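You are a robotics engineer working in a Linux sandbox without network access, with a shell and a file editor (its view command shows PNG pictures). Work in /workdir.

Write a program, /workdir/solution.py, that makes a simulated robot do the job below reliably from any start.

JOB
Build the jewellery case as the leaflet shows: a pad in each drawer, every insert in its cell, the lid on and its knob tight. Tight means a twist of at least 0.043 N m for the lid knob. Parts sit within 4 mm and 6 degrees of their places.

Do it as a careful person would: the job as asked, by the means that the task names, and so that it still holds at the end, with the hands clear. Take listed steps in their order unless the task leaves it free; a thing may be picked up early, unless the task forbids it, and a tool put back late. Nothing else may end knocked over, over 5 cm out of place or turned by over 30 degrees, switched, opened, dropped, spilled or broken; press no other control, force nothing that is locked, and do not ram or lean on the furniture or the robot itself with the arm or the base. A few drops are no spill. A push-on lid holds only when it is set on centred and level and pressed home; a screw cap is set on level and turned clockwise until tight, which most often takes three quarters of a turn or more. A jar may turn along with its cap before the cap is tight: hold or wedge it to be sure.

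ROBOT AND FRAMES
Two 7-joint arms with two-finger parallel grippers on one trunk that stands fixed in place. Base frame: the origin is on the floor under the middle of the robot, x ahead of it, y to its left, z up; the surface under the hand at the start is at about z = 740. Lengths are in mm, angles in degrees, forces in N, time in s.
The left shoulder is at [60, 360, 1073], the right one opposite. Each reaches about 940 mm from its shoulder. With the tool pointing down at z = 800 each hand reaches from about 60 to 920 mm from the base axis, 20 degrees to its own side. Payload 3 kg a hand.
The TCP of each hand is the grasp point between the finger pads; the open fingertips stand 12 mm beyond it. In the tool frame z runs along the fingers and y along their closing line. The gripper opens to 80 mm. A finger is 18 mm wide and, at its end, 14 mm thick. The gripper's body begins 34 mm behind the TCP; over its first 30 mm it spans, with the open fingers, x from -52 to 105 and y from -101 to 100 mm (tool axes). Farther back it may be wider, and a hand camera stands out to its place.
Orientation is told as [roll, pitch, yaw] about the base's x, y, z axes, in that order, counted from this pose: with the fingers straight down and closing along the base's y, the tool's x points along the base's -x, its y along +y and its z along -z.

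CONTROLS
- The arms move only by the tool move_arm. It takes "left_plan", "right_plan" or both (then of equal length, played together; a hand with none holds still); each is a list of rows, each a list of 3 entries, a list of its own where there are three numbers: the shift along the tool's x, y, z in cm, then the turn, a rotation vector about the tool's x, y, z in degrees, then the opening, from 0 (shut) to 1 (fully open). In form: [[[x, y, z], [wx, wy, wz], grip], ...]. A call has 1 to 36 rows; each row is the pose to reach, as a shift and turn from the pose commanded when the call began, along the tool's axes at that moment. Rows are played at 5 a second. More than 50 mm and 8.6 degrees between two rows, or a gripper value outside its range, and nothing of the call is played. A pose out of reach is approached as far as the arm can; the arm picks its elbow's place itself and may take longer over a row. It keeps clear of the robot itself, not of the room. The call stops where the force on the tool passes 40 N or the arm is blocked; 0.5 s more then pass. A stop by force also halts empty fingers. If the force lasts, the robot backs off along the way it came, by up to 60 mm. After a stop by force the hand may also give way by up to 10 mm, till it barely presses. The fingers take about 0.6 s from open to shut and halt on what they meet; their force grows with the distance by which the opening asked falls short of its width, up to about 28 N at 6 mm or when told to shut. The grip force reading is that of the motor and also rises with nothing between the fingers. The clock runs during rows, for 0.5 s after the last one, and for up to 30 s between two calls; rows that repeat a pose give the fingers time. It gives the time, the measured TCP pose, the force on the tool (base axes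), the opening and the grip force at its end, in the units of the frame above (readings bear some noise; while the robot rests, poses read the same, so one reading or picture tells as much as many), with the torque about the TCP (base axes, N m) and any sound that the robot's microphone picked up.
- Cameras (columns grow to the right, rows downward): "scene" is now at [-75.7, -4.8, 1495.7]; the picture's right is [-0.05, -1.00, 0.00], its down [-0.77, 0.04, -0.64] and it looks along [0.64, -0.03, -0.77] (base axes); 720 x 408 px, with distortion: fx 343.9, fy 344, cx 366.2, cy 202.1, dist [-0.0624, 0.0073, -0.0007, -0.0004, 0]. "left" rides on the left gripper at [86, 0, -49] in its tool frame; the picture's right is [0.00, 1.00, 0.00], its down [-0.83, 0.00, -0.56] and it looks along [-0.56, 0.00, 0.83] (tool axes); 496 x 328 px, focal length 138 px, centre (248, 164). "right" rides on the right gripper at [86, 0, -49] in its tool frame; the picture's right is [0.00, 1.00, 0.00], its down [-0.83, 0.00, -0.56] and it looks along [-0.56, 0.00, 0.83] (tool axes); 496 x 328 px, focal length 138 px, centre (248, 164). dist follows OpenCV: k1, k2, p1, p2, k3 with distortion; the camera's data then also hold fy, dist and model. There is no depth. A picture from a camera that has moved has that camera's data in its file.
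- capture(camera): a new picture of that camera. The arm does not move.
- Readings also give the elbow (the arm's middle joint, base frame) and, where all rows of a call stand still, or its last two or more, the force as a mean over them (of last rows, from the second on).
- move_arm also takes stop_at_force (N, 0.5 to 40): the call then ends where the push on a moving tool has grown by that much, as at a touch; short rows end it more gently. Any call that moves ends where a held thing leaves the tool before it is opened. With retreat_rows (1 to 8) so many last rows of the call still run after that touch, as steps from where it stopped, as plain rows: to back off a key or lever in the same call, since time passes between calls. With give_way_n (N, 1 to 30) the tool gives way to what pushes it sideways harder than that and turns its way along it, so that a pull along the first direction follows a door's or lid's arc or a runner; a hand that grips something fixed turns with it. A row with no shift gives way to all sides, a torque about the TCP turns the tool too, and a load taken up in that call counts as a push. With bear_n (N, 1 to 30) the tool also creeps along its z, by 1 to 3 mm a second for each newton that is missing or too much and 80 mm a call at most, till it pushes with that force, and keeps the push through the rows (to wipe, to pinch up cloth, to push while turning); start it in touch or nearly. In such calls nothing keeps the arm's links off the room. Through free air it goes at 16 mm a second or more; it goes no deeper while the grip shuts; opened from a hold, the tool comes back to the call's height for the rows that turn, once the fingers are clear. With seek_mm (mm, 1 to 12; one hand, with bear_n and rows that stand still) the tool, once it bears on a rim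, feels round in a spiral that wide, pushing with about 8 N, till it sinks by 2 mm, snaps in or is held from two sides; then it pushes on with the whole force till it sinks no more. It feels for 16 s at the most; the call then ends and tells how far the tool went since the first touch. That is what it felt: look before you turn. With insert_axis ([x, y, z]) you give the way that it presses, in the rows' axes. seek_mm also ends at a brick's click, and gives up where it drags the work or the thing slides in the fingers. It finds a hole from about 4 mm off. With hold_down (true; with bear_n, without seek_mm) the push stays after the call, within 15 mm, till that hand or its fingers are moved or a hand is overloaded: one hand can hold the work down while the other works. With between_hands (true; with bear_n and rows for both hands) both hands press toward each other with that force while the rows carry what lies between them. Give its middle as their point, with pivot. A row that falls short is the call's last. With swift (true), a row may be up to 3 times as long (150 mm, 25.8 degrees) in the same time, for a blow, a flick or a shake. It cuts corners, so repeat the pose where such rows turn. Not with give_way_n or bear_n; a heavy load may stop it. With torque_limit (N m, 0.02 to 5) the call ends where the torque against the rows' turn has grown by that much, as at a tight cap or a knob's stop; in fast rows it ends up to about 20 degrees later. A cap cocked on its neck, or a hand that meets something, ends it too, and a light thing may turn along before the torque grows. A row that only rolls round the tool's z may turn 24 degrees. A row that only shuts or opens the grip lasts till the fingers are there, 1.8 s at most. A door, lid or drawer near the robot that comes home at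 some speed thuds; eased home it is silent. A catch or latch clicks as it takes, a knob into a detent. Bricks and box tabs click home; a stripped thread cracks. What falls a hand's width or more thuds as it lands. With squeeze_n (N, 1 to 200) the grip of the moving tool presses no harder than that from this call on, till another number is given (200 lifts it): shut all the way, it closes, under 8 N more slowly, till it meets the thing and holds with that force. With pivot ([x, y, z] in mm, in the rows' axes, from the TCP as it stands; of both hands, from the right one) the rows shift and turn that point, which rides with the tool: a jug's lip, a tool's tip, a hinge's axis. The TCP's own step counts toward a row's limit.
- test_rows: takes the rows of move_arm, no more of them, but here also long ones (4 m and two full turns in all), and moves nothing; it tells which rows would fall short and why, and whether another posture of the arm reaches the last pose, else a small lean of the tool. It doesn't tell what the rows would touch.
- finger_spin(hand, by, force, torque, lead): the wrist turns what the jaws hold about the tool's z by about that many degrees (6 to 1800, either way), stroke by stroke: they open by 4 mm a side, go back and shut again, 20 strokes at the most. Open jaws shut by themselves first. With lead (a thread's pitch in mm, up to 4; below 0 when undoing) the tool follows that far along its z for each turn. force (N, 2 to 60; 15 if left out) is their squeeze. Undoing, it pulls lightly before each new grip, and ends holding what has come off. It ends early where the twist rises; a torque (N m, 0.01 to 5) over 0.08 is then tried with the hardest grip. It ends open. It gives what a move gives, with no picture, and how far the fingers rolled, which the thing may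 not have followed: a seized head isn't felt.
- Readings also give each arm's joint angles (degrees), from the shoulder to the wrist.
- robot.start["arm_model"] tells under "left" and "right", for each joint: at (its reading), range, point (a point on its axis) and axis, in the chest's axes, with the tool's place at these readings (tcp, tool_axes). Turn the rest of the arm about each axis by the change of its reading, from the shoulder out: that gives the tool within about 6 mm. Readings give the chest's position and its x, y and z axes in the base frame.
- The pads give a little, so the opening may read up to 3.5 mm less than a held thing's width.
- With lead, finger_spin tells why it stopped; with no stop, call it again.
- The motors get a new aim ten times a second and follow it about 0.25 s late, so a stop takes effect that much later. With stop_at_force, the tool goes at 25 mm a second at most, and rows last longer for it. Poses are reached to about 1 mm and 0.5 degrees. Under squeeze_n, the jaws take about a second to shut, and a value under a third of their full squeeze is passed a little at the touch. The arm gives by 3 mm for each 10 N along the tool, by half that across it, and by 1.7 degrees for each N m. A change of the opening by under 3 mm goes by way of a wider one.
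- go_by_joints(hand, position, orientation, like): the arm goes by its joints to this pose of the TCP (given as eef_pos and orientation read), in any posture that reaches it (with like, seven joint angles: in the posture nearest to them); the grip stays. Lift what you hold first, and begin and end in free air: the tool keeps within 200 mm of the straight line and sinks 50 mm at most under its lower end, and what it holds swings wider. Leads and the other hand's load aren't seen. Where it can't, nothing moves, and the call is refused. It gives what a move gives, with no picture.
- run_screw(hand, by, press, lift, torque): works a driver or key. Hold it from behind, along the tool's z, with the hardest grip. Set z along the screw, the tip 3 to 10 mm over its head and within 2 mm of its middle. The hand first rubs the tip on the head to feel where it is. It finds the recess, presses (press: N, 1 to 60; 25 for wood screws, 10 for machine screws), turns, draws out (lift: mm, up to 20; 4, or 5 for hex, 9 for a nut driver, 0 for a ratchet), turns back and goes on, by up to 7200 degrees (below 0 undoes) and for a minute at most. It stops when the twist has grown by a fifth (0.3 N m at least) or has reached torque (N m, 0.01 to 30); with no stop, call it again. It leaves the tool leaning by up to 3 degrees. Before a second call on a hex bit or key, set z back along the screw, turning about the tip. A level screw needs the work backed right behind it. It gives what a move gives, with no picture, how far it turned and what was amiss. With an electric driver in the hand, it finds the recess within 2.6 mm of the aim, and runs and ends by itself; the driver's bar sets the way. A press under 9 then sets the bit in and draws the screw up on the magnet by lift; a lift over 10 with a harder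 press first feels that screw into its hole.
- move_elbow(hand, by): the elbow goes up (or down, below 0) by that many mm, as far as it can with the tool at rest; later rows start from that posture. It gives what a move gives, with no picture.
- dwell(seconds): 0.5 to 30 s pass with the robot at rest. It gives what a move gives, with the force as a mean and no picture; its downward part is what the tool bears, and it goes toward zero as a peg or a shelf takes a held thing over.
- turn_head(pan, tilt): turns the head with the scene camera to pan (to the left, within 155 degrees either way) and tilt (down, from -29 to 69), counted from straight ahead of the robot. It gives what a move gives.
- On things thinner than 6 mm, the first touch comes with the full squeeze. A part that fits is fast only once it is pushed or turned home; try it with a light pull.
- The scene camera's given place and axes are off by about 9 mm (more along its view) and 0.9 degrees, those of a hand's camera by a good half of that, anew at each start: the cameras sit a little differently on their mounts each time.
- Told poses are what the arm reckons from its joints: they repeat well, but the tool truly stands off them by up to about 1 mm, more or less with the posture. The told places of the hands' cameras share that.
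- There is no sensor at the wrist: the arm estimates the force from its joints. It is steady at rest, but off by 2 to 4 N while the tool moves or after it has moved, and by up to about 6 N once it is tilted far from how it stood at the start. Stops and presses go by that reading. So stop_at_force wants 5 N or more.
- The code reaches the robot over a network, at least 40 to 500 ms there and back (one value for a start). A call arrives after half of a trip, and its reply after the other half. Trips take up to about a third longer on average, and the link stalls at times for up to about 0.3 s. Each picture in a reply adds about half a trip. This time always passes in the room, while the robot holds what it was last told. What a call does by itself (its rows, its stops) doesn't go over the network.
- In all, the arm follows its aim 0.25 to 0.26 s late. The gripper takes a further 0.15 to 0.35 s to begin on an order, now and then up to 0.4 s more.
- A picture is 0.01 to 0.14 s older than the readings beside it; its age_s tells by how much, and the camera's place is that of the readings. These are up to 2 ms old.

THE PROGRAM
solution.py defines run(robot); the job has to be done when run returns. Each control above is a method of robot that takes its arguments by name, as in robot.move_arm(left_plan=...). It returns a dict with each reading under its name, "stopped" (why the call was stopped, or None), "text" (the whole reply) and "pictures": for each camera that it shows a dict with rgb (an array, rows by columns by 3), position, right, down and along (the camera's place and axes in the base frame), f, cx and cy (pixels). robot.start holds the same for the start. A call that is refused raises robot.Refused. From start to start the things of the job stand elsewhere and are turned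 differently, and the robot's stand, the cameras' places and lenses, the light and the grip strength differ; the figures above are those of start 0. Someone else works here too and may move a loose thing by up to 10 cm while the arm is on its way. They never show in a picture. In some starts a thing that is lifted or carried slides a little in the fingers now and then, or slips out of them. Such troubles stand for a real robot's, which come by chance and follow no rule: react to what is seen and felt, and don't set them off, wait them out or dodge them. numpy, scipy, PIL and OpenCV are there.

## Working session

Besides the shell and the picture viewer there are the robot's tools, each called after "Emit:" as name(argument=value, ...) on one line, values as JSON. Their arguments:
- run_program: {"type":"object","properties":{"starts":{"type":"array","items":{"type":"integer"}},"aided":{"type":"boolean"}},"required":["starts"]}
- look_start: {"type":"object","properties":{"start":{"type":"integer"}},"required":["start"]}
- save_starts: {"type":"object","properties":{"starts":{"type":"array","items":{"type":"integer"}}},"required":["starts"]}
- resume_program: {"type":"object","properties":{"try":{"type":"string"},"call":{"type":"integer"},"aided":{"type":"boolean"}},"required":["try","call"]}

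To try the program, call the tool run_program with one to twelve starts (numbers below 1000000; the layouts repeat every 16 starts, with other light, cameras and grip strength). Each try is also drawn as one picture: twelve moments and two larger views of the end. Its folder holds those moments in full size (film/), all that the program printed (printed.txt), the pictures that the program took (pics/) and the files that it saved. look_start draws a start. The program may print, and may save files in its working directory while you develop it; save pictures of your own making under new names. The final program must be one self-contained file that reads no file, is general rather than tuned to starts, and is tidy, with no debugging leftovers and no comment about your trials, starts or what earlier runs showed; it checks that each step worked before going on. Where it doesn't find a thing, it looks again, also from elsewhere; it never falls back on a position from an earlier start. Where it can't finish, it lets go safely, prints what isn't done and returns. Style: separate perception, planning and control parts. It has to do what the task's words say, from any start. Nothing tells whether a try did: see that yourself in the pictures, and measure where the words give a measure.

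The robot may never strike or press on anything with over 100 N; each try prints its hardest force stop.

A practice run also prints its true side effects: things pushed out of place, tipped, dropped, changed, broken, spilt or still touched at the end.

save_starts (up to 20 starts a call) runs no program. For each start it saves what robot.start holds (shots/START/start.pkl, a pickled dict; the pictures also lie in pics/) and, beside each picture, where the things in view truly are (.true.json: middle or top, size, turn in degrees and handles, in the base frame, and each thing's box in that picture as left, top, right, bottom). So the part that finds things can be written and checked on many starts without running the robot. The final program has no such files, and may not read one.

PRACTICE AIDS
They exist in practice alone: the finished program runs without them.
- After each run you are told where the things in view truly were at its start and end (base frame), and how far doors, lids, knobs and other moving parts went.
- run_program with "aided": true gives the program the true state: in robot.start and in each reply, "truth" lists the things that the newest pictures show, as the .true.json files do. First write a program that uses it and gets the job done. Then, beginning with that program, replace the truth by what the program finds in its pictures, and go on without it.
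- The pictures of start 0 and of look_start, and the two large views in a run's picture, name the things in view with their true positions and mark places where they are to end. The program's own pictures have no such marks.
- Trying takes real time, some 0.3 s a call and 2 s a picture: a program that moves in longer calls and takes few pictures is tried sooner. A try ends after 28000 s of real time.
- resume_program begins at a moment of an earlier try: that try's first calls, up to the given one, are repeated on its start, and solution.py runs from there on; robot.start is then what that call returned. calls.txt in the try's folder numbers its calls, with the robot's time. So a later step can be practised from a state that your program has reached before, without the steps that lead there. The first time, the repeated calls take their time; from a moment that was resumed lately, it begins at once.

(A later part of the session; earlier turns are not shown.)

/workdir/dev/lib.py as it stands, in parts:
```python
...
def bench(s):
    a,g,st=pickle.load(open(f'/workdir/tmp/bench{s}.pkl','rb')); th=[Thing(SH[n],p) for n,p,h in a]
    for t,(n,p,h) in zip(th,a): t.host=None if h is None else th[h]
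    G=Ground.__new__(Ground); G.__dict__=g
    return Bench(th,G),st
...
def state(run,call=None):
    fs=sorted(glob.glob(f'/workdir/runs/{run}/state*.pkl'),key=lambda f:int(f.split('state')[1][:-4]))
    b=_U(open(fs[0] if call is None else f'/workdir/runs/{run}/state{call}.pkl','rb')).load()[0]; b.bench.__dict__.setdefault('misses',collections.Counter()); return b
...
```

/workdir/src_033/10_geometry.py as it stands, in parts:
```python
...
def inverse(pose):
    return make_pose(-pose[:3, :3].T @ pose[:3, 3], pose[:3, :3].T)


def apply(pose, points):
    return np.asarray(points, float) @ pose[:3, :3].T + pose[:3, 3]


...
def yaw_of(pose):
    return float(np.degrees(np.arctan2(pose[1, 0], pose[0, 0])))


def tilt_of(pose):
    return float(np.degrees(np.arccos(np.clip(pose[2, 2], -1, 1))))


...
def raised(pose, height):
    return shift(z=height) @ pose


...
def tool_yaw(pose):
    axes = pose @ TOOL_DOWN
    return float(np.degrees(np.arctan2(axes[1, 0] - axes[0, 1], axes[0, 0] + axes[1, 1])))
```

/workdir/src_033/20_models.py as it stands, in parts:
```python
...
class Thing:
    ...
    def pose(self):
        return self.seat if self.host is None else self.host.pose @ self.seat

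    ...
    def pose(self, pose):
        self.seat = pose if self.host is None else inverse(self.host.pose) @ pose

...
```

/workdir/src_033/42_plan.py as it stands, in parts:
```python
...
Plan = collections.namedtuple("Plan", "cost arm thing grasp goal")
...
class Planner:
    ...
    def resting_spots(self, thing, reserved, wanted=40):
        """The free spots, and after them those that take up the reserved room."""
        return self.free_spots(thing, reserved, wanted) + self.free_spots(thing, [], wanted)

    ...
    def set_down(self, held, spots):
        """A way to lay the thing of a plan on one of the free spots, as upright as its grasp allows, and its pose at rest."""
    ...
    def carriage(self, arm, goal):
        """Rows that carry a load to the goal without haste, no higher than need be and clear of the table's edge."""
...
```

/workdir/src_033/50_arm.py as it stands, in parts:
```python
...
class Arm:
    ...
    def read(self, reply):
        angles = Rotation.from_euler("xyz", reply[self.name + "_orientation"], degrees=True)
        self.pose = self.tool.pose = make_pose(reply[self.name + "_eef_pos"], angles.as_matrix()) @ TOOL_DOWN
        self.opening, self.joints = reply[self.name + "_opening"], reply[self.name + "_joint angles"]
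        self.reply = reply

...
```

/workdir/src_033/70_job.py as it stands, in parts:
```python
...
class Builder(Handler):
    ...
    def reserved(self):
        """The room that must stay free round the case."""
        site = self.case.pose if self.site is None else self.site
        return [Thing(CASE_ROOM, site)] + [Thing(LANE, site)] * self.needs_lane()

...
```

```bash
cd /workdir && sed -n 240,256p runs/037_start138/calls.txt | cut -c1-400; cat src/42_plan.py | sed -n 1,330p
```

```text
240 466.2 s move_arm
241 467.8 s move_arm
242 469.3 s move_arm
243 471.3 s move_arm
244 473.3 s move_arm
245 475.9 s move_arm
246 492.9 s move_arm
247 493.6 s move_arm
248 497.2 s move_arm
249 502.2 s move_arm
250 504.1 s move_arm
251 506.7 s move_arm
252 508.2 s move_arm
253 509.1 s move_arm
254 510.3 s move_arm
255 512.5 s move_arm
256 512.5 s capture


def lattice(xs, ys, z, pitch=7.0):
    x, y = (np.linspace(low, high, int(np.ceil((high - low) / pitch)) + 1) for low, high in (xs, ys))
    return np.array(list(itertools.product(x, y, [z])))


BODY_POINTS = np.concatenate([
    lattice((-23, 23), (-101, 101), -34), lattice((-33, 33), (-103, 103), -65, 12),
    lattice((-54, -23), (-20, 20), -42), lattice((23, 70), (-8, 8), -62), lattice((70, 110), (-24, 24), -44),
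    lattice((-50, 50), (-100, 100), -110, 25), lattice((-60, 60), (-60, 60), -200, 40)])
FINGER_POINTS = np.concatenate([lattice((-9, 9), (0, 14), TIP, 4), lattice((-10, 10), (14, 19), -8), lattice((-11, 11), (19, 27), -24)])
PAD_POINTS = np.array(list(itertools.product((-7, -3, 3, 7), [0], TIP - np.array([1, 4, 8, 13]))))


def hand_points(opening):
    """Points on the underside of the gripper, in the tool frame."""
    finger = FINGER_POINTS + (0, opening / 2, 0)
    return np.concatenate([BODY_POINTS, finger, finger * (1, -1, 1)])


def base_points(shape):
    low, high = shape.vertices.min(axis=0), shape.vertices.max(axis=0)
    return lattice((low[0], high[0]), (low[1], high[1]), 0, 12)


def outline_points(shape):
    return np.concatenate([base_points(shape), base_points(shape) + shape.height * UP])


def apart(a, b):
    """The gap between two things, seen from above."""
    return cdist(*(apply(thing.pose, outline_points(thing.shape))[:, :2] for thing in (a, b))).min()


class Space:
    """How high the table is covered, leaving out some things and those that ride on them.

    Round a given spot it is told finely, with the hollows of the things; else things count as solid blocks."""

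    def __init__(self, bench, without=(), spot=None):
        self.grid = WHOLE_TABLE if spot is None else Grid(spot[:2] - 300, spot[:2] + 300, 1.25)
        things = bench.without(without).things
        bodies = [apply(thing.pose, body.vertices) for thing in things for body in ([thing.shape] if spot is None else thing.shape.solids)]
        heights = relief(bodies, self.grid, bench.ground)
        self.tight, self.wide = (cv2.dilate(heights, np.ones((size, size), np.uint8)) for size in (3, 9))

    def clearance(self, points, allowance=0.0):
        """The least height of the points over what lies under or beside them, less an allowance where that isn't the table."""
        under = self.wide[self.grid.cells(points)]
        return (points[:, 2] - under - allowance * (under > TABLE_Z)).min()

    def cost(self, points, least=1.4):
        cells = self.grid.cells(points)
        if (points[:, 2] - self.tight[cells]).min() < least:
            return np.inf
        return float((points[:, 2] - self.wide[cells]).min() < least)


class Grasp:
    """A way to hold a part: the fingertips at a spot of its frame, closing across the given width.

    With a skew the open fingers come down turned by that angle, and the part turns to them as they shut.
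    For a part that isn't upright, the spot and the angles are told in another frame on it."""

    def __init__(self, spot, yaw, width, pitch=0.0, skew=0.0, cost=0.0, frame=np.eye(4)):
        x, y, self.tips = self.spot = np.array(spot, float)
        lean, twist = np.radians([abs(pitch), abs(skew)])
        self.pose = frame @ tool_pose((x, y, self.tips + 9 * np.sin(lean) + 5 * np.cos(lean)), yaw, pitch) @ shift(z=5 - TIP)
        self.width, self.skew = width, standing(x, y, 0, skew) @ shift(-x, -y)
        self.opening = min((width + 18 * np.sin(twist)) / np.cos(twist) + 11, FULL_OPENING)
        self.cost = cost + abs(pitch) / 20 + 2 * (abs(pitch) > 40) + abs(skew) / 12
        self.points = hand_points(self.opening)

    def on(self, thing):
        """The tool's pose when the fingers shut on the thing."""
        return thing.pose @ self.skew @ self.pose


def block_grasps(shape, tips, **options):
    return [Grasp((0, 0, tips), yaw, shape.size[1 - yaw // 90 % 2], **options) for yaw in (0, 90, 180, 270)]


def fitting_grasps(shape):
    """The grasps with which a part can be put in its place."""
    if shape is PAD:
        return [Grasp((0, y, 6), yaw, shape.size[0], cost=abs(y) / 20) for y in (0, -15, 15) for yaw in (90, 270)]
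    if shape is DRAWER:
        return [Grasp((0, -2, 16), 90, DRAWER_SIZE[0], pitch=-8)]
    if shape is LONG_DIVIDER:
        return [Grasp((0, 0, 12.5), yaw, 2.4) for yaw in (0, 180)]
    if shape is SHORT_DIVIDER:
        return [Grasp((x, 0, 12.5), yaw, 2.4) for x in (-20, 20) for yaw in (0, 180)]
    if shape is ROLL:
        return [Grasp((0, 0, 6), yaw, shape.size[0]) for yaw in (90, 270)]
    if shape in (STUD_PAD, PILLOW):
        return block_grasps(shape, 6 + (shape is PILLOW))
    if shape is LID:
        return [Grasp((0, 0, 13.6), yaw, 5, cost=0.5 * bool(yaw % 180)) for yaw in range(0, 360, 30)]
    if shape is KNOB:
        return [Grasp((0, 0, 6), yaw, 23.2) for yaw in range(0, 360, 30)]
    return []


def moving_grasps(shape):
    """The grasps with which a part can be moved on the table."""
    grasps = []
    for pitch in (0, 15, -15, 30, -30, 45, -45):
        if shape is CASE and abs(pitch) < 40:
            grasps += [Grasp((x, side * (CASE_SIZE[1] / 2 - 3), 45), yaw, 6, pitch, cost=abs(x) / 10)
                       for x in (0, -12, 12) for side in (-1, 1) for yaw in (0, 180)]
        elif shape in (PAD, DRAWER):
            grasps += [Grasp((0, y, shape.height / 4), yaw, shape.size[0], pitch, cost=abs(y) / 25)
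                       for y in (0, -20, 20, -38, 38) for yaw in (90, 270)]
            if shape is PAD:
                grasps += [Grasp((0, y, shape.height / 4), yaw, shape.size[0], pitch, skew, cost=2)
                           for y in (0, -25, 25) for yaw in (90, 270) for skew in (-30, -15, 15, 30)]
            elif abs(pitch) < 40:
                grasps += [Grasp((0, DRAWER_SIZE[1] / 2 - 0.9, 19), yaw, 1.8, pitch, cost=2) for yaw in (0, 180)]
        elif shape is ROLL:
            grasps += block_grasps(shape, 3, pitch=pitch)
            grasps += [Grasp((0, 0, 3), yaw, shape.size[1], pitch, skew) for yaw in (0, 180) for skew in (-45, -30, -15, 15, 30, 45)]
        elif shape in (STUD_PAD, PILLOW):
            grasps += [grasp for skew in (0, -20, 20) for grasp in block_grasps(shape, shape.height / 4, pitch=pitch, skew=skew)]
        elif shape is KNOB:
            grasps += [Grasp((0, 0, 6), yaw, 23.2, pitch) for yaw in range(0, 360, 20)]
        elif shape is LID and abs(pitch) < 40:
            grasps += [Grasp((0, 0, 13.6), yaw, 5, pitch, cost=pitch ** 2 / 150) for yaw in range(0, 360, 30)]
    return grasps


def shoves(shape):
    """The fingertips just off the middle of a part's sides, from where they can push it over the table.

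    They are shut for a small part, and spread along the wall for the case."""
    if shape in CASES:
        return [Grasp(apply(turn(z=side), (shape.size[side // 90 % 2] / 2 + 16, 0, tips)), side + yaw, 69)
                for side in (0, 90, 180, 270) for yaw in (0, 180) for tips in (44, 54)]
    grasps = []
    for side, yaw, pitch in itertools.product((0, 90, 180, 270), (0, 90, 180, 270), (0, 15, -15, 30, -30)):
        fingers = 16 if yaw % 180 else 9 + shape.height * np.tan(np.radians(abs(pitch)))
        x, y, _ = apply(turn(z=side), (shape.size[side // 90 % 2] / 2 + fingers + 5, 0, 0))
        grasps.append(Grasp((x, y, min(4, shape.height / 4)), side + yaw, 0, pitch))
    return grasps if shape in (PAD, ROLL, STUD_PAD, PILLOW) else []


def level_frame(thing, across):
    """The frame at a thing's middle, told in the thing's own, whose y is that direction and whose x is level."""
    ahead = np.cross(across, UP) / np.linalg.norm(np.cross(across, UP))
    return inverse(thing.pose) @ make_pose(thing.centre, np.c_[ahead, across, np.cross(ahead, across)])


def loose_grasps(thing):
    """The grasps for a thing that may lie any way up: across each of its narrow axes that is about level."""
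    shape, grasps = thing.shape, []
    if shape in (*CASES, LID):
        return MOVING_GRASPS[shape]
    outline, planes = outline_points(shape), Solid(shape.vertices, shape.colour).planes
    for axis, sign in itertools.product(range(3), (-1, 1)):
        width = shape.size[axis]
        if width > 62 or abs(thing.pose[2, axis]) > 0.55:
            continue
        frame, pads = level_frame(thing, sign * thing.pose[:3, axis]), PAD_POINTS + (0, max(width / 2 - 1.5, 0), 0)
        length, _, height = np.ptp(apply(inverse(frame), shape.vertices), axis=0)
        heights = np.arange(least_clearance(shape) + 0.6, height, max(1.5, height / 12)) - height / 2
        for x, tips, pitch in itertools.product(np.array((0, -0.2, 0.2, -0.35, 0.35)) * length, heights, PITCHES):
            grasp = Grasp((x, 0, tips), 0, width, pitch, frame=frame)
            hold = (apply(grasp.pose, pads) @ planes[:, :3].T + planes[:, 3] < 0).all(axis=1).mean()
            ahead, _, deep = apply(inverse(grasp.pose), outline).T
            if hold >= 0.25 and not ((deep < -30) & (ahead > -58)).any():
                grasp.cost = abs(pitch) / 100 + abs(x) / 40 + 1.5 * (1 - hold)
                grasps.append(grasp)
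    return grasps


def turns_to_go(shape, pose):
    """How many quarter turns it takes to get a shape upright from a level pose."""
    if shape in DIVIDERS:
        return 0 if pose[2, 2] > 0.7 else 1 if abs(pose[2, 1]) > 0.7 else np.inf
    return 0 if shape in (PAD, PILLOW) and pose[2, 2] < -0.7 else round(tilt_of(pose) / 90)


def landing(shape, grasp):
    """The best way to let a shape go over the table: its cost, the pose then, and the pose in which it comes to rest.

    Where the hand can't lean far enough, the shape is set on an edge from which it tips the rest of the way."""
    best = (np.inf, None, None)
    for angles in ((0, 0), (90, 0), (-90, 0), (0, 90), (0, -90), (180, 0)):
        rest = resting(shape, turn(*angles) @ shift(*-shape.middle))
        centre = make_pose(apply(rest, shape.middle))
        cost = 4 * turns_to_go(shape, rest) + (centre[2, 3] - TABLE_Z) / 25
        axis = np.cross((rest @ grasp.pose)[:3, 2], -UP)
        lean, axis = 180 - tilt_of(rest @ grasp.pose), axis / (np.linalg.norm(axis) + 1e-9)
        for left in np.arange(0, min(lean, 56) + 1, 4) if cost < best[0] else ():
            pose = resting(shape, centre @ turn(*axis * left) @ inverse(centre) @ rest)
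            foot = np.abs((turn(*axis * (left * (2 if shape is KNOB else 1.25) + 2)) @ rest)[2, :3]) / shape.size
            if foot.argmax() != np.abs(rest[2, :3]).argmax():
                break
            if lean - left < 62 and apply(pose @ grasp.pose, grasp.points)[:, 2].min() > TABLE_Z + least_clearance(shape):
                best = min(best, (cost + left / 25 + (lean - left) / 100, pose, rest), key=lambda option: option[0])
                break
    return best


def least_clearance(shape):
    """How near the fingertips may come to the table. A flat divider is pinched with them all but on it."""
    return -0.5 if shape in DIVIDERS else 1.4


SHAPES = (*CASES, DRAWER, PAD, LONG_DIVIDER, SHORT_DIVIDER, ROLL, STUD_PAD, PILLOW, LID, KNOB)
FITTING_GRASPS = {shape: fitting_grasps(shape) for shape in SHAPES}
MOVING_GRASPS = {shape: moving_grasps(shape) for shape in SHAPES}
SHOVES = {shape: shoves(shape) for shape in SHAPES}
DRAWER_FRONT_GRASP = Grasp((0, -41, 17), 90, DRAWER_SIZE[0], pitch=-8)
PITCHES = (-38, -25, -12, 0, 15, 30, 42, 50, 60)
DROPPED_IN = (PAD, ROLL, STUD_PAD, PILLOW)      # these leave no room for the fingers, which stay over the rim
SQUEEZE = {DRAWER: 9, PILLOW: 6}                # in N; other parts bear the whole grip
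SLIDE = {LONG_DIVIDER: 8, SHORT_DIVIDER: 8, KNOB: 14}      # how far a part may have slid down unseen in the fingers
DROOP = {DRAWER: 16, PAD: 8}                    # how much lower an end of a part may come to hang on the way
PINCH = 7                                       # in N, for a divider that is held from edge to edge


class Place:
    """Where a part belongs: its seat in a host, and the height of the rim over which it goes in.

    A part that would topple if it rubbed on the wall at its seat goes in that far off it along y."""

    def __init__(self, name, shape, host, seat, rim, off_wall=0.0):
        self.name, self.shape, self.host, self.seat, self.rim, self.off_wall = name, shape, host, seat, rim, off_wall
        self.part, self.begun = None, None

    def way(self, grasp, seat):
        """The part's poses in the host's frame, from just before it enters to where the fingers let go.

        A drawer goes in with one corner first, is brought against that side of its bay and then turned straight."""
        if self.shape is DRAWER:
            side = -1 if seat[0, 3] > 0 else 1
            corner = shift(side * DRAWER_SIZE[0] / 2, DRAWER_SIZE[1] / 2)
            steps = [(-6, -3, 9), (6.5, -3, 9), (6.5, 1.5, 9), (7, 1.5, 0), (32, 0.7, 0)]
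            return [seat @ shift(side * aside, depth - DRAWER_SIZE[1], 1.4) @ corner @ turn(z=side * yaw) @ inverse(corner)
                    for depth, aside, yaw in steps]
        depth = self.rim - seat[2, 3]
        release = raised(seat, depth + 1.2 - grasp.tips if self.shape in DROPPED_IN else 0)
        return [shift(y=self.off_wall) @ pose for pose in (raised(seat, depth + 7 + SLIDE.get(self.shape, 0) / 2), release)]

    @property
    def headroom(self):
        """The height at which the fingertips clear the part even if it has stayed on the rim."""
        return self.host.position[2] + self.rim + self.shape.height + 6

    def approaches(self):
        """The poses in the host's frame round a drawer's threshold, at which the hand has to be able to take it."""
        offsets = [(-5, 16), (5, 16), (0, 45)] * (self.shape is DRAWER)
        return [shift(x, -DRAWER_SIZE[1] - y, -BAY_FLOOR) @ self.seat for x, y in offsets]

    def drawn(self, out):
        """The seat of a drawer that stands out of its bay by so much. Past its middle, its front sinks to the table."""
        sill = shift(0, -CASE_SIZE[1] / 2, BAY_FLOOR)
        slope = np.degrees(np.arcsin(BAY_FLOOR / out)) if out > DRAWER_SIZE[1] / 2 + 2 else 0
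        return sill @ turn(x=slope) @ inverse(sill) @ shift(y=-out) @ self.seat

    def stands_out(self, pose):
        """By how much a drawer at that pose stands out of the bay."""
        return (self.seat - inverse(self.host.pose) @ pose)[1, 3]

    def threshold(self):
        """Where a drawer stands on the table in front of its bay."""
        return self.host.pose @ shift(0, -DRAWER_SIZE[1] - 16, -BAY_FLOOR) @ self.seat

    def is_ready_for(self, thing):
        return self.shape is not DRAWER or (np.abs(to_vector(shift(y=-6) @ inverse(self.threshold()) @ thing.pose)) < (8, 26, 2, 3, 3, 12)).all()

    def seat_of(self, thing):
        """The seat in or just over which a fallen part lies, or None."""
        pose = inverse(self.host.pose) @ thing.pose
        if self.shape is DRAWER:
            out = self.stands_out(thing.pose)
            return self.drawn(out) if -8 < out < DRAWER_SIZE[1] - 14 and close(pose, self.drawn(out), 8, 8) else None
        seat = min(self.seats(), key=lambda seat: gap(seat, pose)[1])
        offset = np.abs(apply(pose, self.shape.middle) - apply(seat, self.shape.middle))
        if self.shape is ROLL:
            fits = (offset < (5, 9, 17)).all() and abs(pose[0, 0]) > 0.9
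        elif self.shape is KNOB:
            fits = (offset < (3, 3, 6)).all() and abs(pose[2, 2]) > 0.93
        else:
            fits = self.shape in DROPPED_IN and (offset < (5, 5, 16)).all() and mismatch(self.shape, seat, pose) < 22
        return seat if fits else None

    def seats(self):
        return [self.seat @ turn(z=angle) for angle in self.shape.symmetry]


def leaflet_places(case, drawers):
    """The places in the leaflet's order."""
    rim, cell_x, cell_y = CASE_SIZE[2], 52.8, 25.1
    places = [Place("a pad in a drawer", PAD, drawer, shift(z=DRAWER_FLOOR), DRAWER_SIZE[2]) for drawer in drawers]
    places += [Place("a drawer in its bay", DRAWER, case, shift(bay * BAY_PITCH, (DRAWER_SIZE[1] - CASE_SIZE[1]) / 2, BAY_FLOOR), rim)
               for bay in (0, -1, 1)]
    places += [Place("the long divider", LONG_DIVIDER, case, shift(z=TRAY_FLOOR), rim)]
    places += [Place("a short divider", SHORT_DIVIDER, case, standing(x, 0, TRAY_FLOOR, 90), rim) for x in (-SLOT_X, SLOT_X)]
    places += [Place("a ring roll", ROLL, case, shift(-cell_x, y, TRAY_FLOOR), rim, off_wall)
               for y, off_wall in ((-41.7, 2.6), (-8.45, -1.8), (-26, 0))]
    places += [Place("a stud pad", STUD_PAD, case, shift(x, -cell_y, TRAY_FLOOR), rim) for x in (0, cell_x)]
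    places += [Place("a watch pillow", PILLOW, case, shift(x, cell_y, TRAY_FLOOR), rim) for x in (0, cell_x)]
    return places + [Place("the lid", LID, case, shift(z=LID_SEAT), rim),
                     Place("the knob", KNOB, case, shift(z=LID_SEAT + KNOB_HOME + THREAD_LENGTH), LID_SEAT + STUD_TOP)]


Plan = collections.namedtuple("Plan", "cost arm thing grasp goal")
MEETINGS = list(itertools.product((540, 590), (0, -150, 150), (900, 950)))      # where a hand may pass a divider to the other
LANE = Shape("lane", [box(224, (-195, -50), (0, 1), "none")])
CASE_ROOM = Shape("room round the case", [box(*(CASE_SIZE[:2] + 50), (0, 1), "none")])


def in_lane(points):
    """Whether points of the case's frame lie where the drawers go in."""
    return (np.abs(points[..., 0]) < 108) & (points[..., 1] < 0) & (points[..., 1] > -195)


def cost_of(plan):
    return np.inf if plan is None else plan.cost


def cheapest(plans):
    return min((plan for plan in plans if cost_of(plan) < np.inf), key=cost_of, default=None)


class Planner:
    """Chooses the arm, the grasp and, where things must make room, free places for them."""
```

```bash
cd /workdir && cat dev/lib.py; cat dev/debug.py; cat tmp/rw.py
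```

```text
import sys,time,glob,json,pickle,os
for f in sorted(glob.glob('/workdir/src/*.py')): exec(compile(open(f).read(),f,'exec'))
exec(open('/workdir/dev/vis.py').read())
def rd(r,n):
    return make_pose(r[n+'_eef_pos'],Rotation.from_euler('xyz',r[n+'_orientation'],degrees=True).as_matrix())@TOOL_DOWN
def survey(s,run='006'):
    d=pickle.load(open(glob.glob(f'/workdir/runs/{run}*_start{s}/survey.pkl')[0],'rb')); st=d['start']
    cams={n:Camera(st['pictures'][n],rd(st,n)) for n in('left','right')}
    vs=[]
    for v in sorted(d['views'],key=lambda v:abs(tool_yaw(v['pose']))+abs(v['pose'][1,3])/100):
        w=View(v['pic'],cams[v['arm']],v['pose'],v['op'],Bench()); w.raw=v; vs.append(w)
    return vs,cams,st
def truth(s):
    return json.load(open(glob.glob(f'/workdir/shots/{s%16}/pics/*scene.true.json')[0]))['things']
SH={x.name:x for x in(CASE,CLOSED_CASE,LID,KNOB,FULL_RACK,DRAWER,PAD,ROLL,STUD_PAD,PILLOW,RACK,LONG_DIVIDER,SHORT_DIVIDER)}
def solved(s):
    vs,cams,st=survey(s); a,b=pickle.load(open(f'/workdir/tmp/found{s}.pkl','rb'))
    for n in cams: cams[n].mount=b[n]
    return vs,cams,st,[Thing(SH[n],p) for n,p in a]
def g8(a,lo=0,hi=1): return cv2.cvtColor((soft(a,lo,hi)*255).astype(np.uint8)[::-1,::-1].copy(),cv2.COLOR_GRAY2BGR)
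def note(*a): pass
class FakeArm:
    def __init__(s,st,n): s.name=n; s.reach=Reach(st,n)
def bench(s):
    a,g,st=pickle.load(open(f'/workdir/tmp/bench{s}.pkl','rb')); th=[Thing(SH[n],p) for n,p,h in a]
    for t,(n,p,h) in zip(th,a): t.host=None if h is None else th[h]
    G=Ground.__new__(Ground); G.__dict__=g
    return Bench(th,G),st
def look(run,n,after=False):
    d=pickle.load(open(f'/workdir/runs/{run}/look{n:03d}.pkl','rb'))
    c=Camera.__new__(Camera); c.__dict__=d['cam']
    th=pickle.load(open(f'/workdir/runs/{run}/look{n:03d}.after','rb')) if after else d['things']
    th=[Thing(SH[a],p) for a,p in th]; tool=Thing(hand_shape(80),d['pose'])
    for k,h in enumerate(d.get('hosts',())):
        if h is not None: th[k].ride(tool if h<0 else th[h])
    b=Bench(th,ground(run)); v=View(d['pic'],c,d['pose'],d['op'],b); v.raw=d; v.bench=b
    return v,th
def raw(v,sc=1): return cv2.resize(np.asarray(v.raw['pic']['rgb'])[:,:,2::-1].copy(),None,fx=sc,fy=sc,interpolation=cv2.INTER_CUBIC)
def survey2(run,n=10):
    "fresh (uncalibrated) survey views of a run"
    cams={}; vs=[]
    for k in range(n):
        d=pickle.load(open(f'/workdir/runs/{run}/look{k:03d}.pkl','rb'))
        if d['arm'] not in cams:
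            c=Camera.__new__(Camera); c.told_mount=c.mount=d['cam']['told_mount']; c.table_colour=None; cams[d['arm']]=c
        v=View(d['pic'],cams[d['arm']],d['pose'],d['op'],Bench()); v.raw=d; vs.append(v)
    return vs,cams

class _U(pickle.Unpickler):
    def persistent_load(self,i): return None if i=='robot' else globals()[i[6:]] if i.startswith('class ') else SH[i]
def state(run,call=None):
    fs=sorted(glob.glob(f'/workdir/runs/{run}/state*.pkl'),key=lambda f:int(f.split('state')[1][:-4]))
    b=_U(open(fs[0] if call is None else f'/workdir/runs/{run}/state{call}.pkl','rb')).load()[0]; b.bench.__dict__.setdefault('misses',collections.Counter()); return b
_G={}
def ground(run):
    if run not in _G:
        try: _G[run]=state(run).bench.ground
        except Exception: _G[run]=None
    return _G[run]
def _told(r): return ''
def checkpoint(b): pass


# ---- development only
import pickle, os, sys, types, io, time, traceback
np.set_printoptions(precision=2, suppress=True, linewidth=200)
_S = dict(calls=0, t=0, looks=0, bench=None)
_log = open("log.txt", "w")
_SHAPES = {s.name: s for s in (CASE, CLOSED_CASE, LID, KNOB, FULL_RACK, DRAWER, PAD, ROLL, STUD_PAD, PILLOW, RACK, LONG_DIVIDER, SHORT_DIVIDER)}


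def _fmt(a):
    if isinstance(a, Thing): return a.shape.name
    if isinstance(a, View): return "v%d" % getattr(a, "n", -1)
    if isinstance(a, (float, np.floating)): return "%.2f" % a
    if isinstance(a, (tuple, list)): return "(" + ",".join(_fmt(b) for b in a) + ")"
    return str(a)


def _told(reply):
    return [l[:230] for l in reply["text"].split("\n") if l and not l.startswith(("left_", "right_", "chest", "head", "t:"))]


def note(*a):
    _log.write("[%d %.0f] " % (_S["calls"], _S["t"]) + " ".join(_fmt(b) for b in a) + "\n"); _log.flush()
    if isinstance(a[-1], View) and hasattr(a[-1], "n"):
        pickle.dump([(t.shape.name, t.pose) for t in _S["bench"].things], open("look%03d.after" % a[-1].n, "wb"))


class _Proxy:
    def __init__(self, robot): self._r, self.start, self.Refused = robot, robot.start, robot.Refused
    def __getattr__(self, name):
        def call(**kw):
            reply = getattr(self._r, name)(**kw)
            _S["calls"] += 1; _S["t"] = reply.get("t", _S["t"]); _S["reply"] = reply
            if reply.get("stopped") and name != "finger_spin" and "stop_at_force" not in kw: note("STOPPED", reply["stopped"])
            if "passed its limit" in reply["text"]: note("LIMIT", name, [k for k in kw], reply.get("stopped"), [reply[a + "_wrist_force"] for a in ("left", "right")], [reply[a + "_joint angles"] for a in ("left", "right")], [reply[a + "_eef_pos"] for a in ("left", "right")], [reply[a + "_elbow"] for a in ("left", "right")])
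            extra = [l for l in reply["text"].split("\n") if l.lower().startswith(("sound", "heard", "micro"))]
            if extra: note("SOUND", *extra)
            return reply
        return call


Arm.force = property(lambda self: np.array(self.reply[self.name + "_wrist_force"], float))
_look = Arm.look
def _dev_look(self):
    view = _look(self); view.n = _S["looks"]; _S["looks"] += 1
    things = [(t.shape.name, t.pose) for t in _S["bench"].things]
    note("JOINTS", self.name, [int(j) for j in self.joints])
    pickle.dump(dict(pic=_S["reply"]["pictures"][self.name], pose=self.pose, op=self.opening, arm=self.name, cam=dict(self.camera.__dict__),
                     things=things, hosts=[None if t.host is None else _S['bench'].things.index(t.host) if t.host in _S['bench'].things else -1 for t in _S['bench'].things], call=_S["calls"], truth=_S["reply"].get("truth")), open("look%03d.pkl" % view.n, "wb"))
    truth = _S["reply"].get("truth")
    if truth and self.load is not None:
        t = self.load; mid = apply(t.pose, (t.shape.vertices.min(axis=0) + t.shape.vertices.max(axis=0)) / 2)
        items = truth["things"] if isinstance(truth, dict) else truth
        best = min((i for i in items if "centre" in i), key=lambda i: np.linalg.norm(mid - i["centre"]))
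        if np.linalg.norm(mid - best["centre"]) < 25:
            note("TRUE", best["name"], "tool-axes", (best["centre"] - mid) @ self.pose[:3, :3], "yaw", wrap(best.get("yaw", 0) - yaw_of(t.pose), 90), "tilt", best.get("tilt"))
    return view
Arm.look = _dev_look


class _P(pickle.Pickler):
    def persistent_id(self, o):
        if isinstance(o, _Proxy): return "robot"
        if isinstance(o, type) and o.__name__ == "Refused": return "robot"
        if isinstance(o, Shape) and o.name in _SHAPES: return o.name
        if isinstance(o, type) and globals().get(o.__name__) is o and o.__module__ == __name__: return "class " + o.__name__


def checkpoint(builder):
    note("CHECKPOINT")
    for arm in builder.arms: arm.reply = {k: v for k, v in arm.reply.items() if k != "pictures"}
    _P(open("state%d.pkl" % _S["calls"], "wb")).dump((builder, _S["calls"], _S["looks"]))


def run(robot):
    robot = _Proxy(robot)
    if "arm_model" not in robot.start or robot.start["t"] > 0:
        class U(pickle.Unpickler):
            def persistent_load(self, i): return robot if i == "robot" else globals()[i[6:]] if i.startswith("class ") else _SHAPES[i]
        builder, _S["calls"], _S["looks"] = U(open("/workdir/runs/" + min(RESUME, key=lambda r: abs(r[0] - robot.start["t"]))[1] + ".pkl", "rb")).load()
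    else:
        builder = Builder(robot)
    _S["bench"] = builder.bench
    if builder.places and builder.places[-1].host.shape is LID:
        lid = builder.places[-1].host; builder.places[-1] = leaflet_places(builder.case, [])[-1]
        if lid.host is builder.case: builder.bench.close_case(lid)
    t0 = time.process_time()
    try:
        builder.refusal = robot.Refused; builder.__dict__.setdefault("knocks", 0); builder.__dict__.setdefault("obstacle", None); builder.bench.__dict__.setdefault("doubts", collections.Counter()); builder.bench.__dict__.setdefault("blocked", collections.deque(maxlen=3)); builder.__dict__.setdefault("pressed", set()); builder.bench.__dict__.setdefault("misses", collections.Counter()); [a.reach.__dict__.setdefault("missed", []) for a in builder.arms]
        globals().get("experiment", Builder.build)(builder)
    except Exception:
        note("EXC", traceback.format_exc()[-900:]); print(traceback.format_exc().strip().split("\n")[-1][-100:])
    if "experiment" not in globals(): builder.withdraw()
    note("cpu", time.process_time() - t0)
exec(open('/workdir/dev/lib.py').read())
ims=[]
for a in sys.argv[2:]:
    run,n=a.split(':'); v,th=look(run,int(n)); im=raw(v,2)[:560,96:896].copy(); cv2.putText(im,a,(5,25),0,0.8,(0,255,255),2); ims.append(im)
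c=int(sys.argv[1]); w=min(800,1920//c); sheet(ims,'/workdir/tmp/o.png',c,w,int(w*.7))
```

```bash
cd /workdir && sed -n 330,640p src/42_plan.py
```

```text
    def __init__(self, bench, arms):
        self.bench, self.arms = bench, arms

    @staticmethod
    def pose_cost(arm, tool, grasp, space, least=1.4):
        cost = arm.reach.cost(tool)
        return cost + space.cost(apply(tool, grasp.points), least) if cost < np.inf else cost

    def picks(self, thing, grasps, space=None):
        """The ways to pick a thing up, as plans without a goal."""
        space = space or Space(self.bench, [thing.host or thing])
        least, misses = least_clearance(thing.shape), self.bench.misses
        plans = [Plan(grasp.cost + misses[thing, grasp] ** 2 / 4 + self.pose_cost(arm, grasp.on(thing), grasp, space, least), arm, thing, grasp, None)
                 for grasp in grasps for arm in self.arms]
        return sorted((plan for plan in plans if plan.cost < np.inf), key=lambda plan: plan.cost)

    def deliver(self, place, picks, space):
        """The best of the picks, completed by the seat in which it can put the thing, or None."""
        best = None
        for pick, seat in itertools.product(picks, place.seats()):
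            if best is not None and pick.cost >= best.cost:
                break
            poses = place.way(pick.grasp, seat) + place.approaches()
            cost = pick.cost + max(self.pose_cost(pick.arm, place.host.pose @ pose @ pick.grasp.pose, pick.grasp, space) for pose in poses)
            if cost < (np.inf if best is None else best.cost):
                best = pick._replace(cost=cost, goal=seat)
        return best

    def direct(self, thing, place):
        """The best way to take a thing to its place in one go (a drawer: first to its threshold), or None."""
        if not place.is_ready_for(thing):
            return self.put_down(self.picks(thing, MOVING_GRASPS[DRAWER]), place.threshold(), Space(self.bench, [thing]))
        picks = self.picks(thing, FITTING_GRASPS[thing.shape])
        return self.deliver(place, picks, Space(self.bench, [thing, place.host])) if picks else None

    def service(self, place):
        """The best arm and grasp with which to put a part in that place, or None."""
        picks = [Plan(0, arm, None, grasp, None) for arm in self.arms for grasp in FITTING_GRASPS[place.shape]]
        return self.deliver(place, picks, Space(self.bench, [place.host]))

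    def serving_cost(self, place):
        return cost_of(self.service(place))

    def put_down(self, picks, pose, space):
        """The best of the picks with which the thing can be stood at a pose, or None."""
        costs = [self.pose_cost(pick.arm, pose @ pick.grasp.pose, pick.grasp, space, least_clearance(pick.thing.shape)) for pick in picks]
        return cheapest(pick._replace(cost=pick.cost + cost, goal=pose) for pick, cost in zip(picks, costs))

    def free_spots(self, thing, reserved, wanted=40):
        """Poses on the table that leave room round the thing, the roomy and near ones first."""
        taken = np.zeros(WHOLE_TABLE.x.shape, np.uint8)
        for other in [*self.bench.things, *self.bench.blocked, *reserved]:
            if other is not thing and not other.rides(thing):
                WHOLE_TABLE.paint(taken, apply(other.pose, other.shape.vertices))
        room = np.minimum(ndimage.distance_transform_edt(taken == 0) * WHOLE_TABLE.cell, self.bench.ground.room)
        centres = np.c_[WHOLE_TABLE.x[::6, ::6].ravel(), WHOLE_TABLE.y[::6, ::6].ravel()]
        centres = centres[room[WHOLE_TABLE.cells(centres)] > thing.shape.size[:2].min() / 2 + 8]
        spots = []
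        for yaw in range(0, 360, 30):
            outline = apply(turn(z=yaw), base_points(thing.shape))[:, :2]
            least = room[WHOLE_TABLE.cells(centres[:, None] + outline)].min(axis=1)
            costs = (wanted - least.clip(0, wanted)) / 8 + np.linalg.norm(centres - thing.position[:2], axis=1) / 200
            spots += [(cost, x, y, yaw) for cost, (x, y) in zip(costs[least > 10], centres[least > 10])]
        return sorted(spots)

    def resting_spots(self, thing, reserved, wanted=40):
        """The free spots, and after them those that take up the reserved room."""
        return self.free_spots(thing, reserved, wanted) + self.free_spots(thing, [], wanted)

    def move_aside(self, thing, reserved, onward=lambda: 0.0):
        """A way to move a thing to the free spot at which onward() gives the least cost for going on, or None."""
        picks, start, best = self.picks(thing, MOVING_GRASPS[thing.shape])[:12], thing.pose, None
        space = Space(self.bench, [thing])
        for spot_cost, x, y, yaw in self.free_spots(thing, reserved) if picks else ():
            if spot_cost + picks[0].cost + 1 > cost_of(best):
                break
            thing.pose = standing(x, y, TABLE_Z, yaw)
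            plan = self.put_down(picks, thing.pose, space)
            best = cheapest([best, plan and plan._replace(cost=spot_cost + plan.cost + onward())])
        thing.pose = start
        return best

    def set_down(self, held, spots):
        """A way to lay the thing of a plan on one of the free spots, as upright as its grasp allows, and its pose at rest."""
        space, (_, pose, rest) = Space(self.bench, [held.thing]), landing(held.thing.shape, held.grasp)
        near = (spot for spot in spots if 280 < held.arm.reach.distance(spot[1:3]) < 660)
        for _, x, y, yaw in itertools.islice(near, 2500) if pose is not None else ():
            plan = self.put_down([held._replace(cost=0)], standing(x, y, 0, yaw) @ pose, space)
            if plan and plan.cost < 0.4:
                return plan, standing(x, y, 0, yaw) @ rest
        return None

    def turn_over(self, thing, reserved):
        """The same for a fallen thing that has yet to be picked up, or None."""
        space, options = Space(self.bench, [thing], thing.centre), []
        for pick in self.picks(thing, loose_grasps(thing), space):
            tool = pick.grasp.on(thing)
            if all(self.pose_cost(pick.arm, make_pose(back * way_up(tool)) @ tool, pick.grasp, space) < np.inf for back in (12, 25, 40)):
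                options.append(pick._replace(cost=pick.cost + landing(thing.shape, pick.grasp)[0]))
        spots = self.resting_spots(thing, reserved, 90)
        note("options", len(options), [round(plan.cost, 1) for plan in sorted(options, key=lambda plan: plan.cost)[:3]])
        ways = (self.set_down(pick, spots) for pick in sorted(options, key=lambda plan: plan.cost)[:20])
        return next(filter(None, ways), None)

    def hand_over(self, divider, place):
        """For a divider that lies flat: one hand's plan to pinch its end and hold it out aslant, and the other's to take it to its place."""
        fine, space, options = Space(self.bench, [divider], divider.centre), Space(self.bench, [divider, place.host]), []
        for end in (-1, 1):
            frame = level_frame(divider, np.cross(divider.pose[:3, 0] * end, UP))
            pinch = Grasp((6 - divider.shape.size[0] / 2, 0, -1.2), 0, divider.shape.height, frame=frame)
            grasp = Grasp((-end * max(0.0, 79 - divider.shape.size[0] / 2), 0, 12.5), 90 - 90 * end, 2.4)
            for give, spot, yaw, lean in itertools.product(self.picks(divider, [pinch], fine), MEETINGS, (-90, 90), (-55, -45, -35, 35, 45, 55)):
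                taker, meeting = next(arm for arm in self.arms if arm is not give.arm), standing(*spot, yaw) @ turn(x=lean)
                giving, taking = meeting @ pinch.pose, meeting @ grasp.pose
                if giving[2, 2] < 0 < give.arm.reach.side * (giving - taking)[1, 3]:
                    cost = give.cost + give.arm.reach.cost(giving) + taker.reach.cost(taking) + (spot[2] - TABLE_Z) / 200
                    take = self.deliver(place, [Plan(cost, taker, divider, grasp, None)], space)
                    options += [(give._replace(goal=meeting), take)] * (take is not None)
        return min(options, key=lambda pair: pair[1].cost, default=None)

    def shove(self, thing, onward):
        """A way to push a thing over the table to where onward() gives the least cost for going on, or None."""
        start, space, plans = thing.pose, Space(self.bench, [thing]), []
        ways, outline = self.picks(thing, SHOVES[thing.shape], space), base_points(thing.shape) + (0, 0, 2)
        for heading in np.array([(1, 0), (-1, 0), (0, 1), (0, -1)]):
            picks = [pick for pick in ways if pick.grasp.spot[:2] @ heading < -1][:8]
            for distance in range(20, 170, 10):
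                goal = start @ shift(*heading * distance)
                picks, under = [pick for pick in picks if self.put_down([pick], goal, space)], apply(goal, outline)
                if not picks or space.cost(under) == np.inf or self.bench.ground.room_at(under).min() < 3:
                    break
                thing.pose, plan = goal @ shift(*heading * -10), self.put_down(picks, goal, space)
                plans.append(plan._replace(cost=plan.cost + onward() + distance / 100))
        thing.pose = start
        return cheapest(plans)

    def shove_free(self, thing):
        """A way to push a part to where it can be picked up, or None."""
        space = Space(self.bench, [thing])
        return self.shove(thing, lambda: cost_of(cheapest(self.picks(thing, MOVING_GRASPS[thing.shape], space))))

    def movable(self, thing):
        return bool(self.picks(thing, MOVING_GRASPS[thing.shape]) or self.shove_free(thing))

    def room_for(self, thing, reserved, places):
        """A way to get a neighbour away that keeps the hand from a thing, the tallest first, or None.

        The case is only pushed, and no farther than its places can still be served."""
        surroundings = Thing(CASE_ROOM, standing(*thing.centre[:2], TABLE_Z, yaw_of(thing.pose)))
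        for other in sorted(self.bench.loose(), key=lambda other: -other.shape.height):
            before = apart(other, thing)

            def onward():
                after = apart(other, thing)
                serving = sum(self.serving_cost(place) for place in places if place.host is other and place.shape is not DRAWER)
                return max(110 - after, 0) / 15 + serving if after > before + 8 else np.inf

            if other is not thing and overlap(other, thing) < 0.6 and before < (100 if other.shape in CASES else 60):
                plan = self.shove(other, onward) if other.shape in CASES else self.move_aside(other, reserved + [surroundings])
                if plan is not None:
                    return plan
        return None

    def room_round(self, spots, yaw, with_lane):
        """How much bare table is left round the case, and round its lane, at each of the spots."""
        corners = list(itertools.product((-80, 0, 80), (85, 0, -160) if with_lane else (50, -50)))
        return self.bench.ground.room_at(spots[:, None] + corners @ turn(z=yaw)[:2, :2].T).min(axis=1)

    def crampedness(self, spots):
        """Grows where an arm has to work folded up. It is stiff then, and touches things hard."""
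        return sum((520 - arm.reach.distance(spots)).clip(0) / 20 for arm in self.arms)

    def stands_well(self, case, place):
        """Whether the place can be filled with the case where it is."""
        room = self.room_round(case.position[None, :2], yaw_of(case.pose), True)[0] if place.shape is DRAWER else 1
        return room > 0 and Planner(self.bench.without(self.in_lane(case, case.pose)), self.arms).serving_cost(place) < np.inf

    def rough_sites(self, case, with_lane):
        """Poses for the case on the bare table, those with the fewest things in the way first."""
        things = [thing for thing in self.bench.things if thing.host is None and thing is not case]
        outlines = [apply(thing.pose, base_points(thing.shape))[:, :2] for thing in things]
        centres = np.array(list(itertools.product(np.arange(360.0, 760, 20), np.arange(-260.0, 261, 20))))
        choices = [(case.position[None, :2], yaw_of(case.pose), 0.0)] + [(centres, yaw, 1.5) for yaw in range(0, 360, 15)]
        sites = []
        for spots, yaw, cost in choices:
            axes = turn(z=yaw)[:2, :2]
            costs = cost + np.where(self.room_round(spots, yaw, with_lane) > 12, 0, np.inf)
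            costs = costs + self.crampedness(spots) + sum((arm.reach.distance(spots) - 620).clip(0) / 50 for arm in self.arms)
            for thing, outline in zip(things, outlines):
                local = (outline - spots[:, None]) @ axes
                beside = (np.abs(local) - CASE_SIZE[:2] / 2).max(axis=2).min(axis=1)
                blocks = (beside < 14) | with_lane & in_lane(local).any(axis=1)
                costs = costs + np.where(blocks, {RACK: np.inf, LID: 2.5}.get(thing.shape, 1.2), 0.3 * (beside < 45))
            sites += [(cost, x, y, yaw) for cost, (x, y) in zip(costs, spots) if cost < np.inf]
        return sorted(sites)

    def in_lane(self, case, site):
        """The loose things that lie where the drawers go in, with the case at that site."""
        return [thing for thing in self.bench.loose()
                if thing is not case and in_lane(apply(inverse(site) @ thing.pose, base_points(thing.shape))).any()]

    def in_the_way(self, case, site):
        """The loose things that lie on a site, or could not be picked up with the case on it."""
        start, blockers = case.pose, []
        case.pose, margin = site, 0 if close(start, site, 5, 4) else 14
        for thing in self.bench.loose():
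            local = apply(inverse(site) @ thing.pose, base_points(thing.shape))[:, :2]
            if thing is not case and ((np.abs(local) - CASE_SIZE[:2] / 2).max(axis=1).min() < margin
                                      or not self.picks(thing, FITTING_GRASPS[thing.shape]) and not self.movable(thing)):
                blockers.append(thing)
        case.pose = start
        return blockers

    def site_cost(self, case, site, places, with_lane):
        """How much work it is to do the places with the case at that site."""
        blockers = set(self.in_the_way(case, site) + self.in_lane(case, site) * with_lane)
        cleared = Planner(self.bench.without(blockers), self.arms)
        cost = sum({LID: 2.5}.get(thing.shape, 1.2) + 20 * (not self.movable(thing)) for thing in blockers)
        cost += self.crampedness(site[:2, 3])
        if not close(case.pose, site, 5, 4):
            move = cleared.put_down(cleared.picks(case, MOVING_GRASPS[CASE]), site, Space(cleared.bench, [case]))
            cost += 1.5 + cost_of(move)
        start, spare = case.pose, [thing for thing in cleared.bench.things if thing.host is None or thing.host.shape is RACK]
        case.pose = site
        for place in places if cost < np.inf else ():
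            thing = next((thing for thing in spare if thing.shape is place.shape), None)
            plan = thing and cleared.direct(thing, place)
            spare = [other for other in spare if other is not thing]
            cost += min(plan.cost, 3) / 3 if plan else 6 if place.shape in DIVIDERS else 1.2
            if place.host is case and (not plan or place.shape is DRAWER):
                cost += cleared.serving_cost(place)
            if cost == np.inf:
                break
        case.pose = start
        return cost

    def site(self, case, places, with_lane):
        """The best pose for the case in which to do the remaining places, or None."""
        tried, best = [], (np.inf, None)
        for _, x, y, yaw in self.rough_sites(case, with_lane):
            if len(tried) >= (14 if best[0] < 20 else 60):
                break
            if all(np.hypot(x - u, y - v) > 45 or abs(wrap(yaw - w)) > 25 for u, v, w in tried):
                tried.append((x, y, yaw))
                site = standing(x, y, TABLE_Z, yaw)
                best = min(best, (self.site_cost(case, site, places, with_lane), site), key=lambda pair: pair[0])
        note("site", len(tried), best[0], None if best[1] is None else (best[1][:2, 3], yaw_of(best[1])))
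        return best[1]

    def flight(self, arm, goal):
        """The corners of a way to the goal on which the empty hand clears everything."""
        points, space = hand_points(max(arm.opening, arm.grip)), Space(self.bench)
        level = 14 + max(pose[2, 3] - space.clearance(apply(pose, points)) for pose in [arm.aim] + arm.reach.leg(arm.aim, goal, 15))
        return [raised(pose, level - pose[2, 3]) for pose in (arm.aim, goal) if pose[2, 3] < level - 0.5] + [goal]

    def carriage(self, arm, goal):
        """Rows that carry a load to the goal without haste, no higher than need be and clear of the table's edge."""
        load, space = arm.load, Space(self.bench, [arm.load])
        under = apply(load.seat, base_points(load.shape))
        points = np.concatenate([hand_points(arm.opening), apply(load.seat, load.shape.vertices), under])
        line = [arm.aim] + arm.reach.leg(arm.aim, goal, 16)
        sideways, count = np.cross((goal - arm.aim)[:3, 3], UP), len(line)

        def bent(bulge):
            return [make_pose(sideways * bulge * np.sin(np.pi * k / (count - 1))) @ pose for k, pose in enumerate(line)]

        def cost(bulge):
            below = np.concatenate([apply(pose, under) for pose in bent(bulge)])
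            covered, edge = space.tight[WHOLE_TABLE.cells(below)] > TABLE_Z, self.bench.ground.room_at(below) < 20
            reach = max(arm.reach.cost(pose) for pose in bent(bulge))
            return covered.mean() + 3 * edge.mean() + 0.3 * abs(bulge) + 0.05 * min(reach, 100)

        poses = bent(min((0, 0.12, -0.12, 0.25, -0.25, 0.4, -0.4), key=cost))
        needs = np.array([pose[2, 3] - space.clearance(apply(pose, points), DROOP.get(load.shape, 0)) + 12 for pose in poses])
        needs[[0, -1]] = np.maximum(needs[[0, -1]], (arm.aim[2, 3], goal[2, 3]))
        levels = (needs - 14 * (np.abs(np.subtract.outer(range(count), range(count))) - 1).clip(0)).max(axis=1)
        poses = [raised(pose, level - pose[2, 3]) for pose, level in zip(poses, levels)]
        return arm.reach.leg(arm.aim, poses[0], 14) + poses + arm.reach.leg(poses[-1], goal, 14)

    def vantages(self, arm, spot, height, top):
        """Poses from which the camera, that high over a spot, sees it from above and from three sides; the hand stays over the top."""
        space, points, poses = Space(self.bench, [arm.tool]), hand_points(FULL_OPENING), []
        middle = arm.reach.wrist_middle + arm.reach.bearing(make_pose(spot))
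        sense = np.copysign(1, arm.reach.wrist_turn(arm.aim))
        for turned, slant in ((115, 0.55), (0, 0.15), (0, 0.55), (-115, 0.55)):
            for extra, share in itertools.product((0, -25, 25, -50, 50), (1, 0.6)):
                pose = tool_pose((*spot[:2], max(spot[2] + height - 49, top + 35)), middle + sense * turned + extra)
                pose = pose @ shift(x=share * slant * height - 86)
                lift = max(0.0, 25 - space.clearance(apply(pose, points)))
                if lift < 70 and arm.reach.cost(raised(pose, lift)) < np.inf:
                    poses.append(raised(pose, lift))
                    break
        return poses

    def lookout(self, arm, tool, top, backs):
        """A pose over the given one, and drawn back from it, from which the camera looks nearly straight down at that spot."""
        level = tool_pose((*tool[:2, 3], max(top + 65, TABLE_Z + 110)), tool_yaw(tool))
        space, points = Space(self.bench, [arm.tool]), hand_points(FULL_OPENING)
        for axes, back in itertools.product((level[:3, :3], tool[:3, :3]), backs):
            look = make_pose((level @ shift(x=-back))[:3, 3], axes)
            lift = max(0.0, 12 - space.clearance(apply(look, points)))
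            if lift < 25 and arm.reach.cost(raised(look, lift)) < np.inf:
                break
        return raised(look, lift)

    def pressing_pose(self, arm, thing, spot):
        """The pose in which the shut fingertips touch a spot on a fitted part, or None if the hand can't get down there."""
        space, points = Space(self.bench, [thing.host]), hand_points(0)
        poses = (tool_pose(spot + TIP * UP, tool_yaw(arm.aim) + yaw) for yaw in (0, 90, -90))
        return next((pose for pose in poses if arm.reach.cost(pose) + space.cost(apply(raised(pose, -2), points[:len(BODY_POINTS)])) < np.inf), None)
```

```bash
cd /workdir && cat > tmp/t.py <<'E'
exec(open('/workdir/dev/lib.py').read())
np.set_printoptions(precision=1,suppress=True,linewidth=200)
b=state('037_start138',247); arm=b.arms[0]; th=arm.load
print(arm.pose[:3,3], th.position, b.case.position, yaw_of(b.case.pose))
way=b.planner.set_down(Plan(0,arm,th,arm.grasp,None), b.planner.resting_spots(th,b.reserved()))
plan,rest=way; goal=plan.goal@inverse(th.seat)
print(goal[:3,3], 180-tilt_of(goal), rest is None, plan.goal[:3,3])
rows=b.planner.carriage(arm,raised(goal,12 if rest is None else 25))
for i,r in enumerate(rows): print(i+1,r[:3,3],'%.0f'%tool_yaw(r),'%.0f'%(180-tilt_of(r)), apply(r@th.seat,th.shape.vertices)[:,2].min().round(1))
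for t in b.bench.things: print(t.shape.name,t.position,round(yaw_of(t.pose)))
E
python tmp/t.py; python tmp/rw.py 2 037_start138:42 037_start138:43 037_start138:44 037_start138:46
```

```text
[581.1 -25.2 825.7] [581.  -25.4 801. ] [582.7 -24.4 740. ] -133.34286048472353
[460.  110.2 764.7] 0.1996927893621887 False [460. 110. 740.]
1 [581.1 -25.2 830.6] -133 0 805.8
2 [581.1 -25.2 840.5] -133 0 815.7
3 [581.1 -25.2 845.4] -133 0 820.6
4 [581.1 -25.2 845.4] -133 0 820.6
5 [570.2 -28.2 845.4] -132 0 820.6
6 [556.3 -27.1 845.4] -130 0 820.6
7 [539.8 -21.5 845.4] -126 0 820.6
8 [524.4 -15.  845.4] -122 0 820.6
9 [510.2  -7.4 845.4] -119 0 820.6
10 [497.6   1.7 845.3] -115 0 820.5
11 [486.7  12.2 845.3] -112 0 820.5
12 [477.5  24.3 831.3] -108 0 806.5
13 [469.9  37.8 817.3] -104 0 792.5
14 [463.8  52.7 803.3] -101 0 778.5
15 [459.1  68.7 789.3] -97 0 764.5
16 [455.4  85.8 786.6] -94 0 761.9
17 [455.8  99.7 789.7] -91 0 765.0
18 [460.  110.2 789.7] -90 0 765.0
19 [460.  110.2 789.7] -90 0 765.0
case [582.7 -24.4 740. ] -133
rack [597.5 447.1 740. ] -7
lid [ 730.5 -188.3  740. ] 3
drawer [619.  17. 743.] -133
drawer [581.3 -23.  743. ] -133
drawer [543.5 -63.  743. ] -133
drawer pad [619.  17. 745.] -133
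drawer pad [543.5 -63.  745. ] -133
drawer pad [581.3 -23.  745. ] -133
watch pillow [ 460. -310.  740.] 90
watch pillow [ 656.  -325.6  740. ] -164
stud pad [ 552.8 -269.9  740. ] 130
stud pad [ 755.8 -344.1  740. ] -152
knob [ 573.  -437.4  740. ] 46
ring roll [ 465.1 -132.7  740. ] 102
ring roll [ 478.8 -217.8  740. ] 21
ring roll [760. 155. 740.] -30
long divider [581.  -25.4 801. ] -133
short divider [597.5 447.1 745. ] -7
short divider [593.8 415.3 745. ] -7
```

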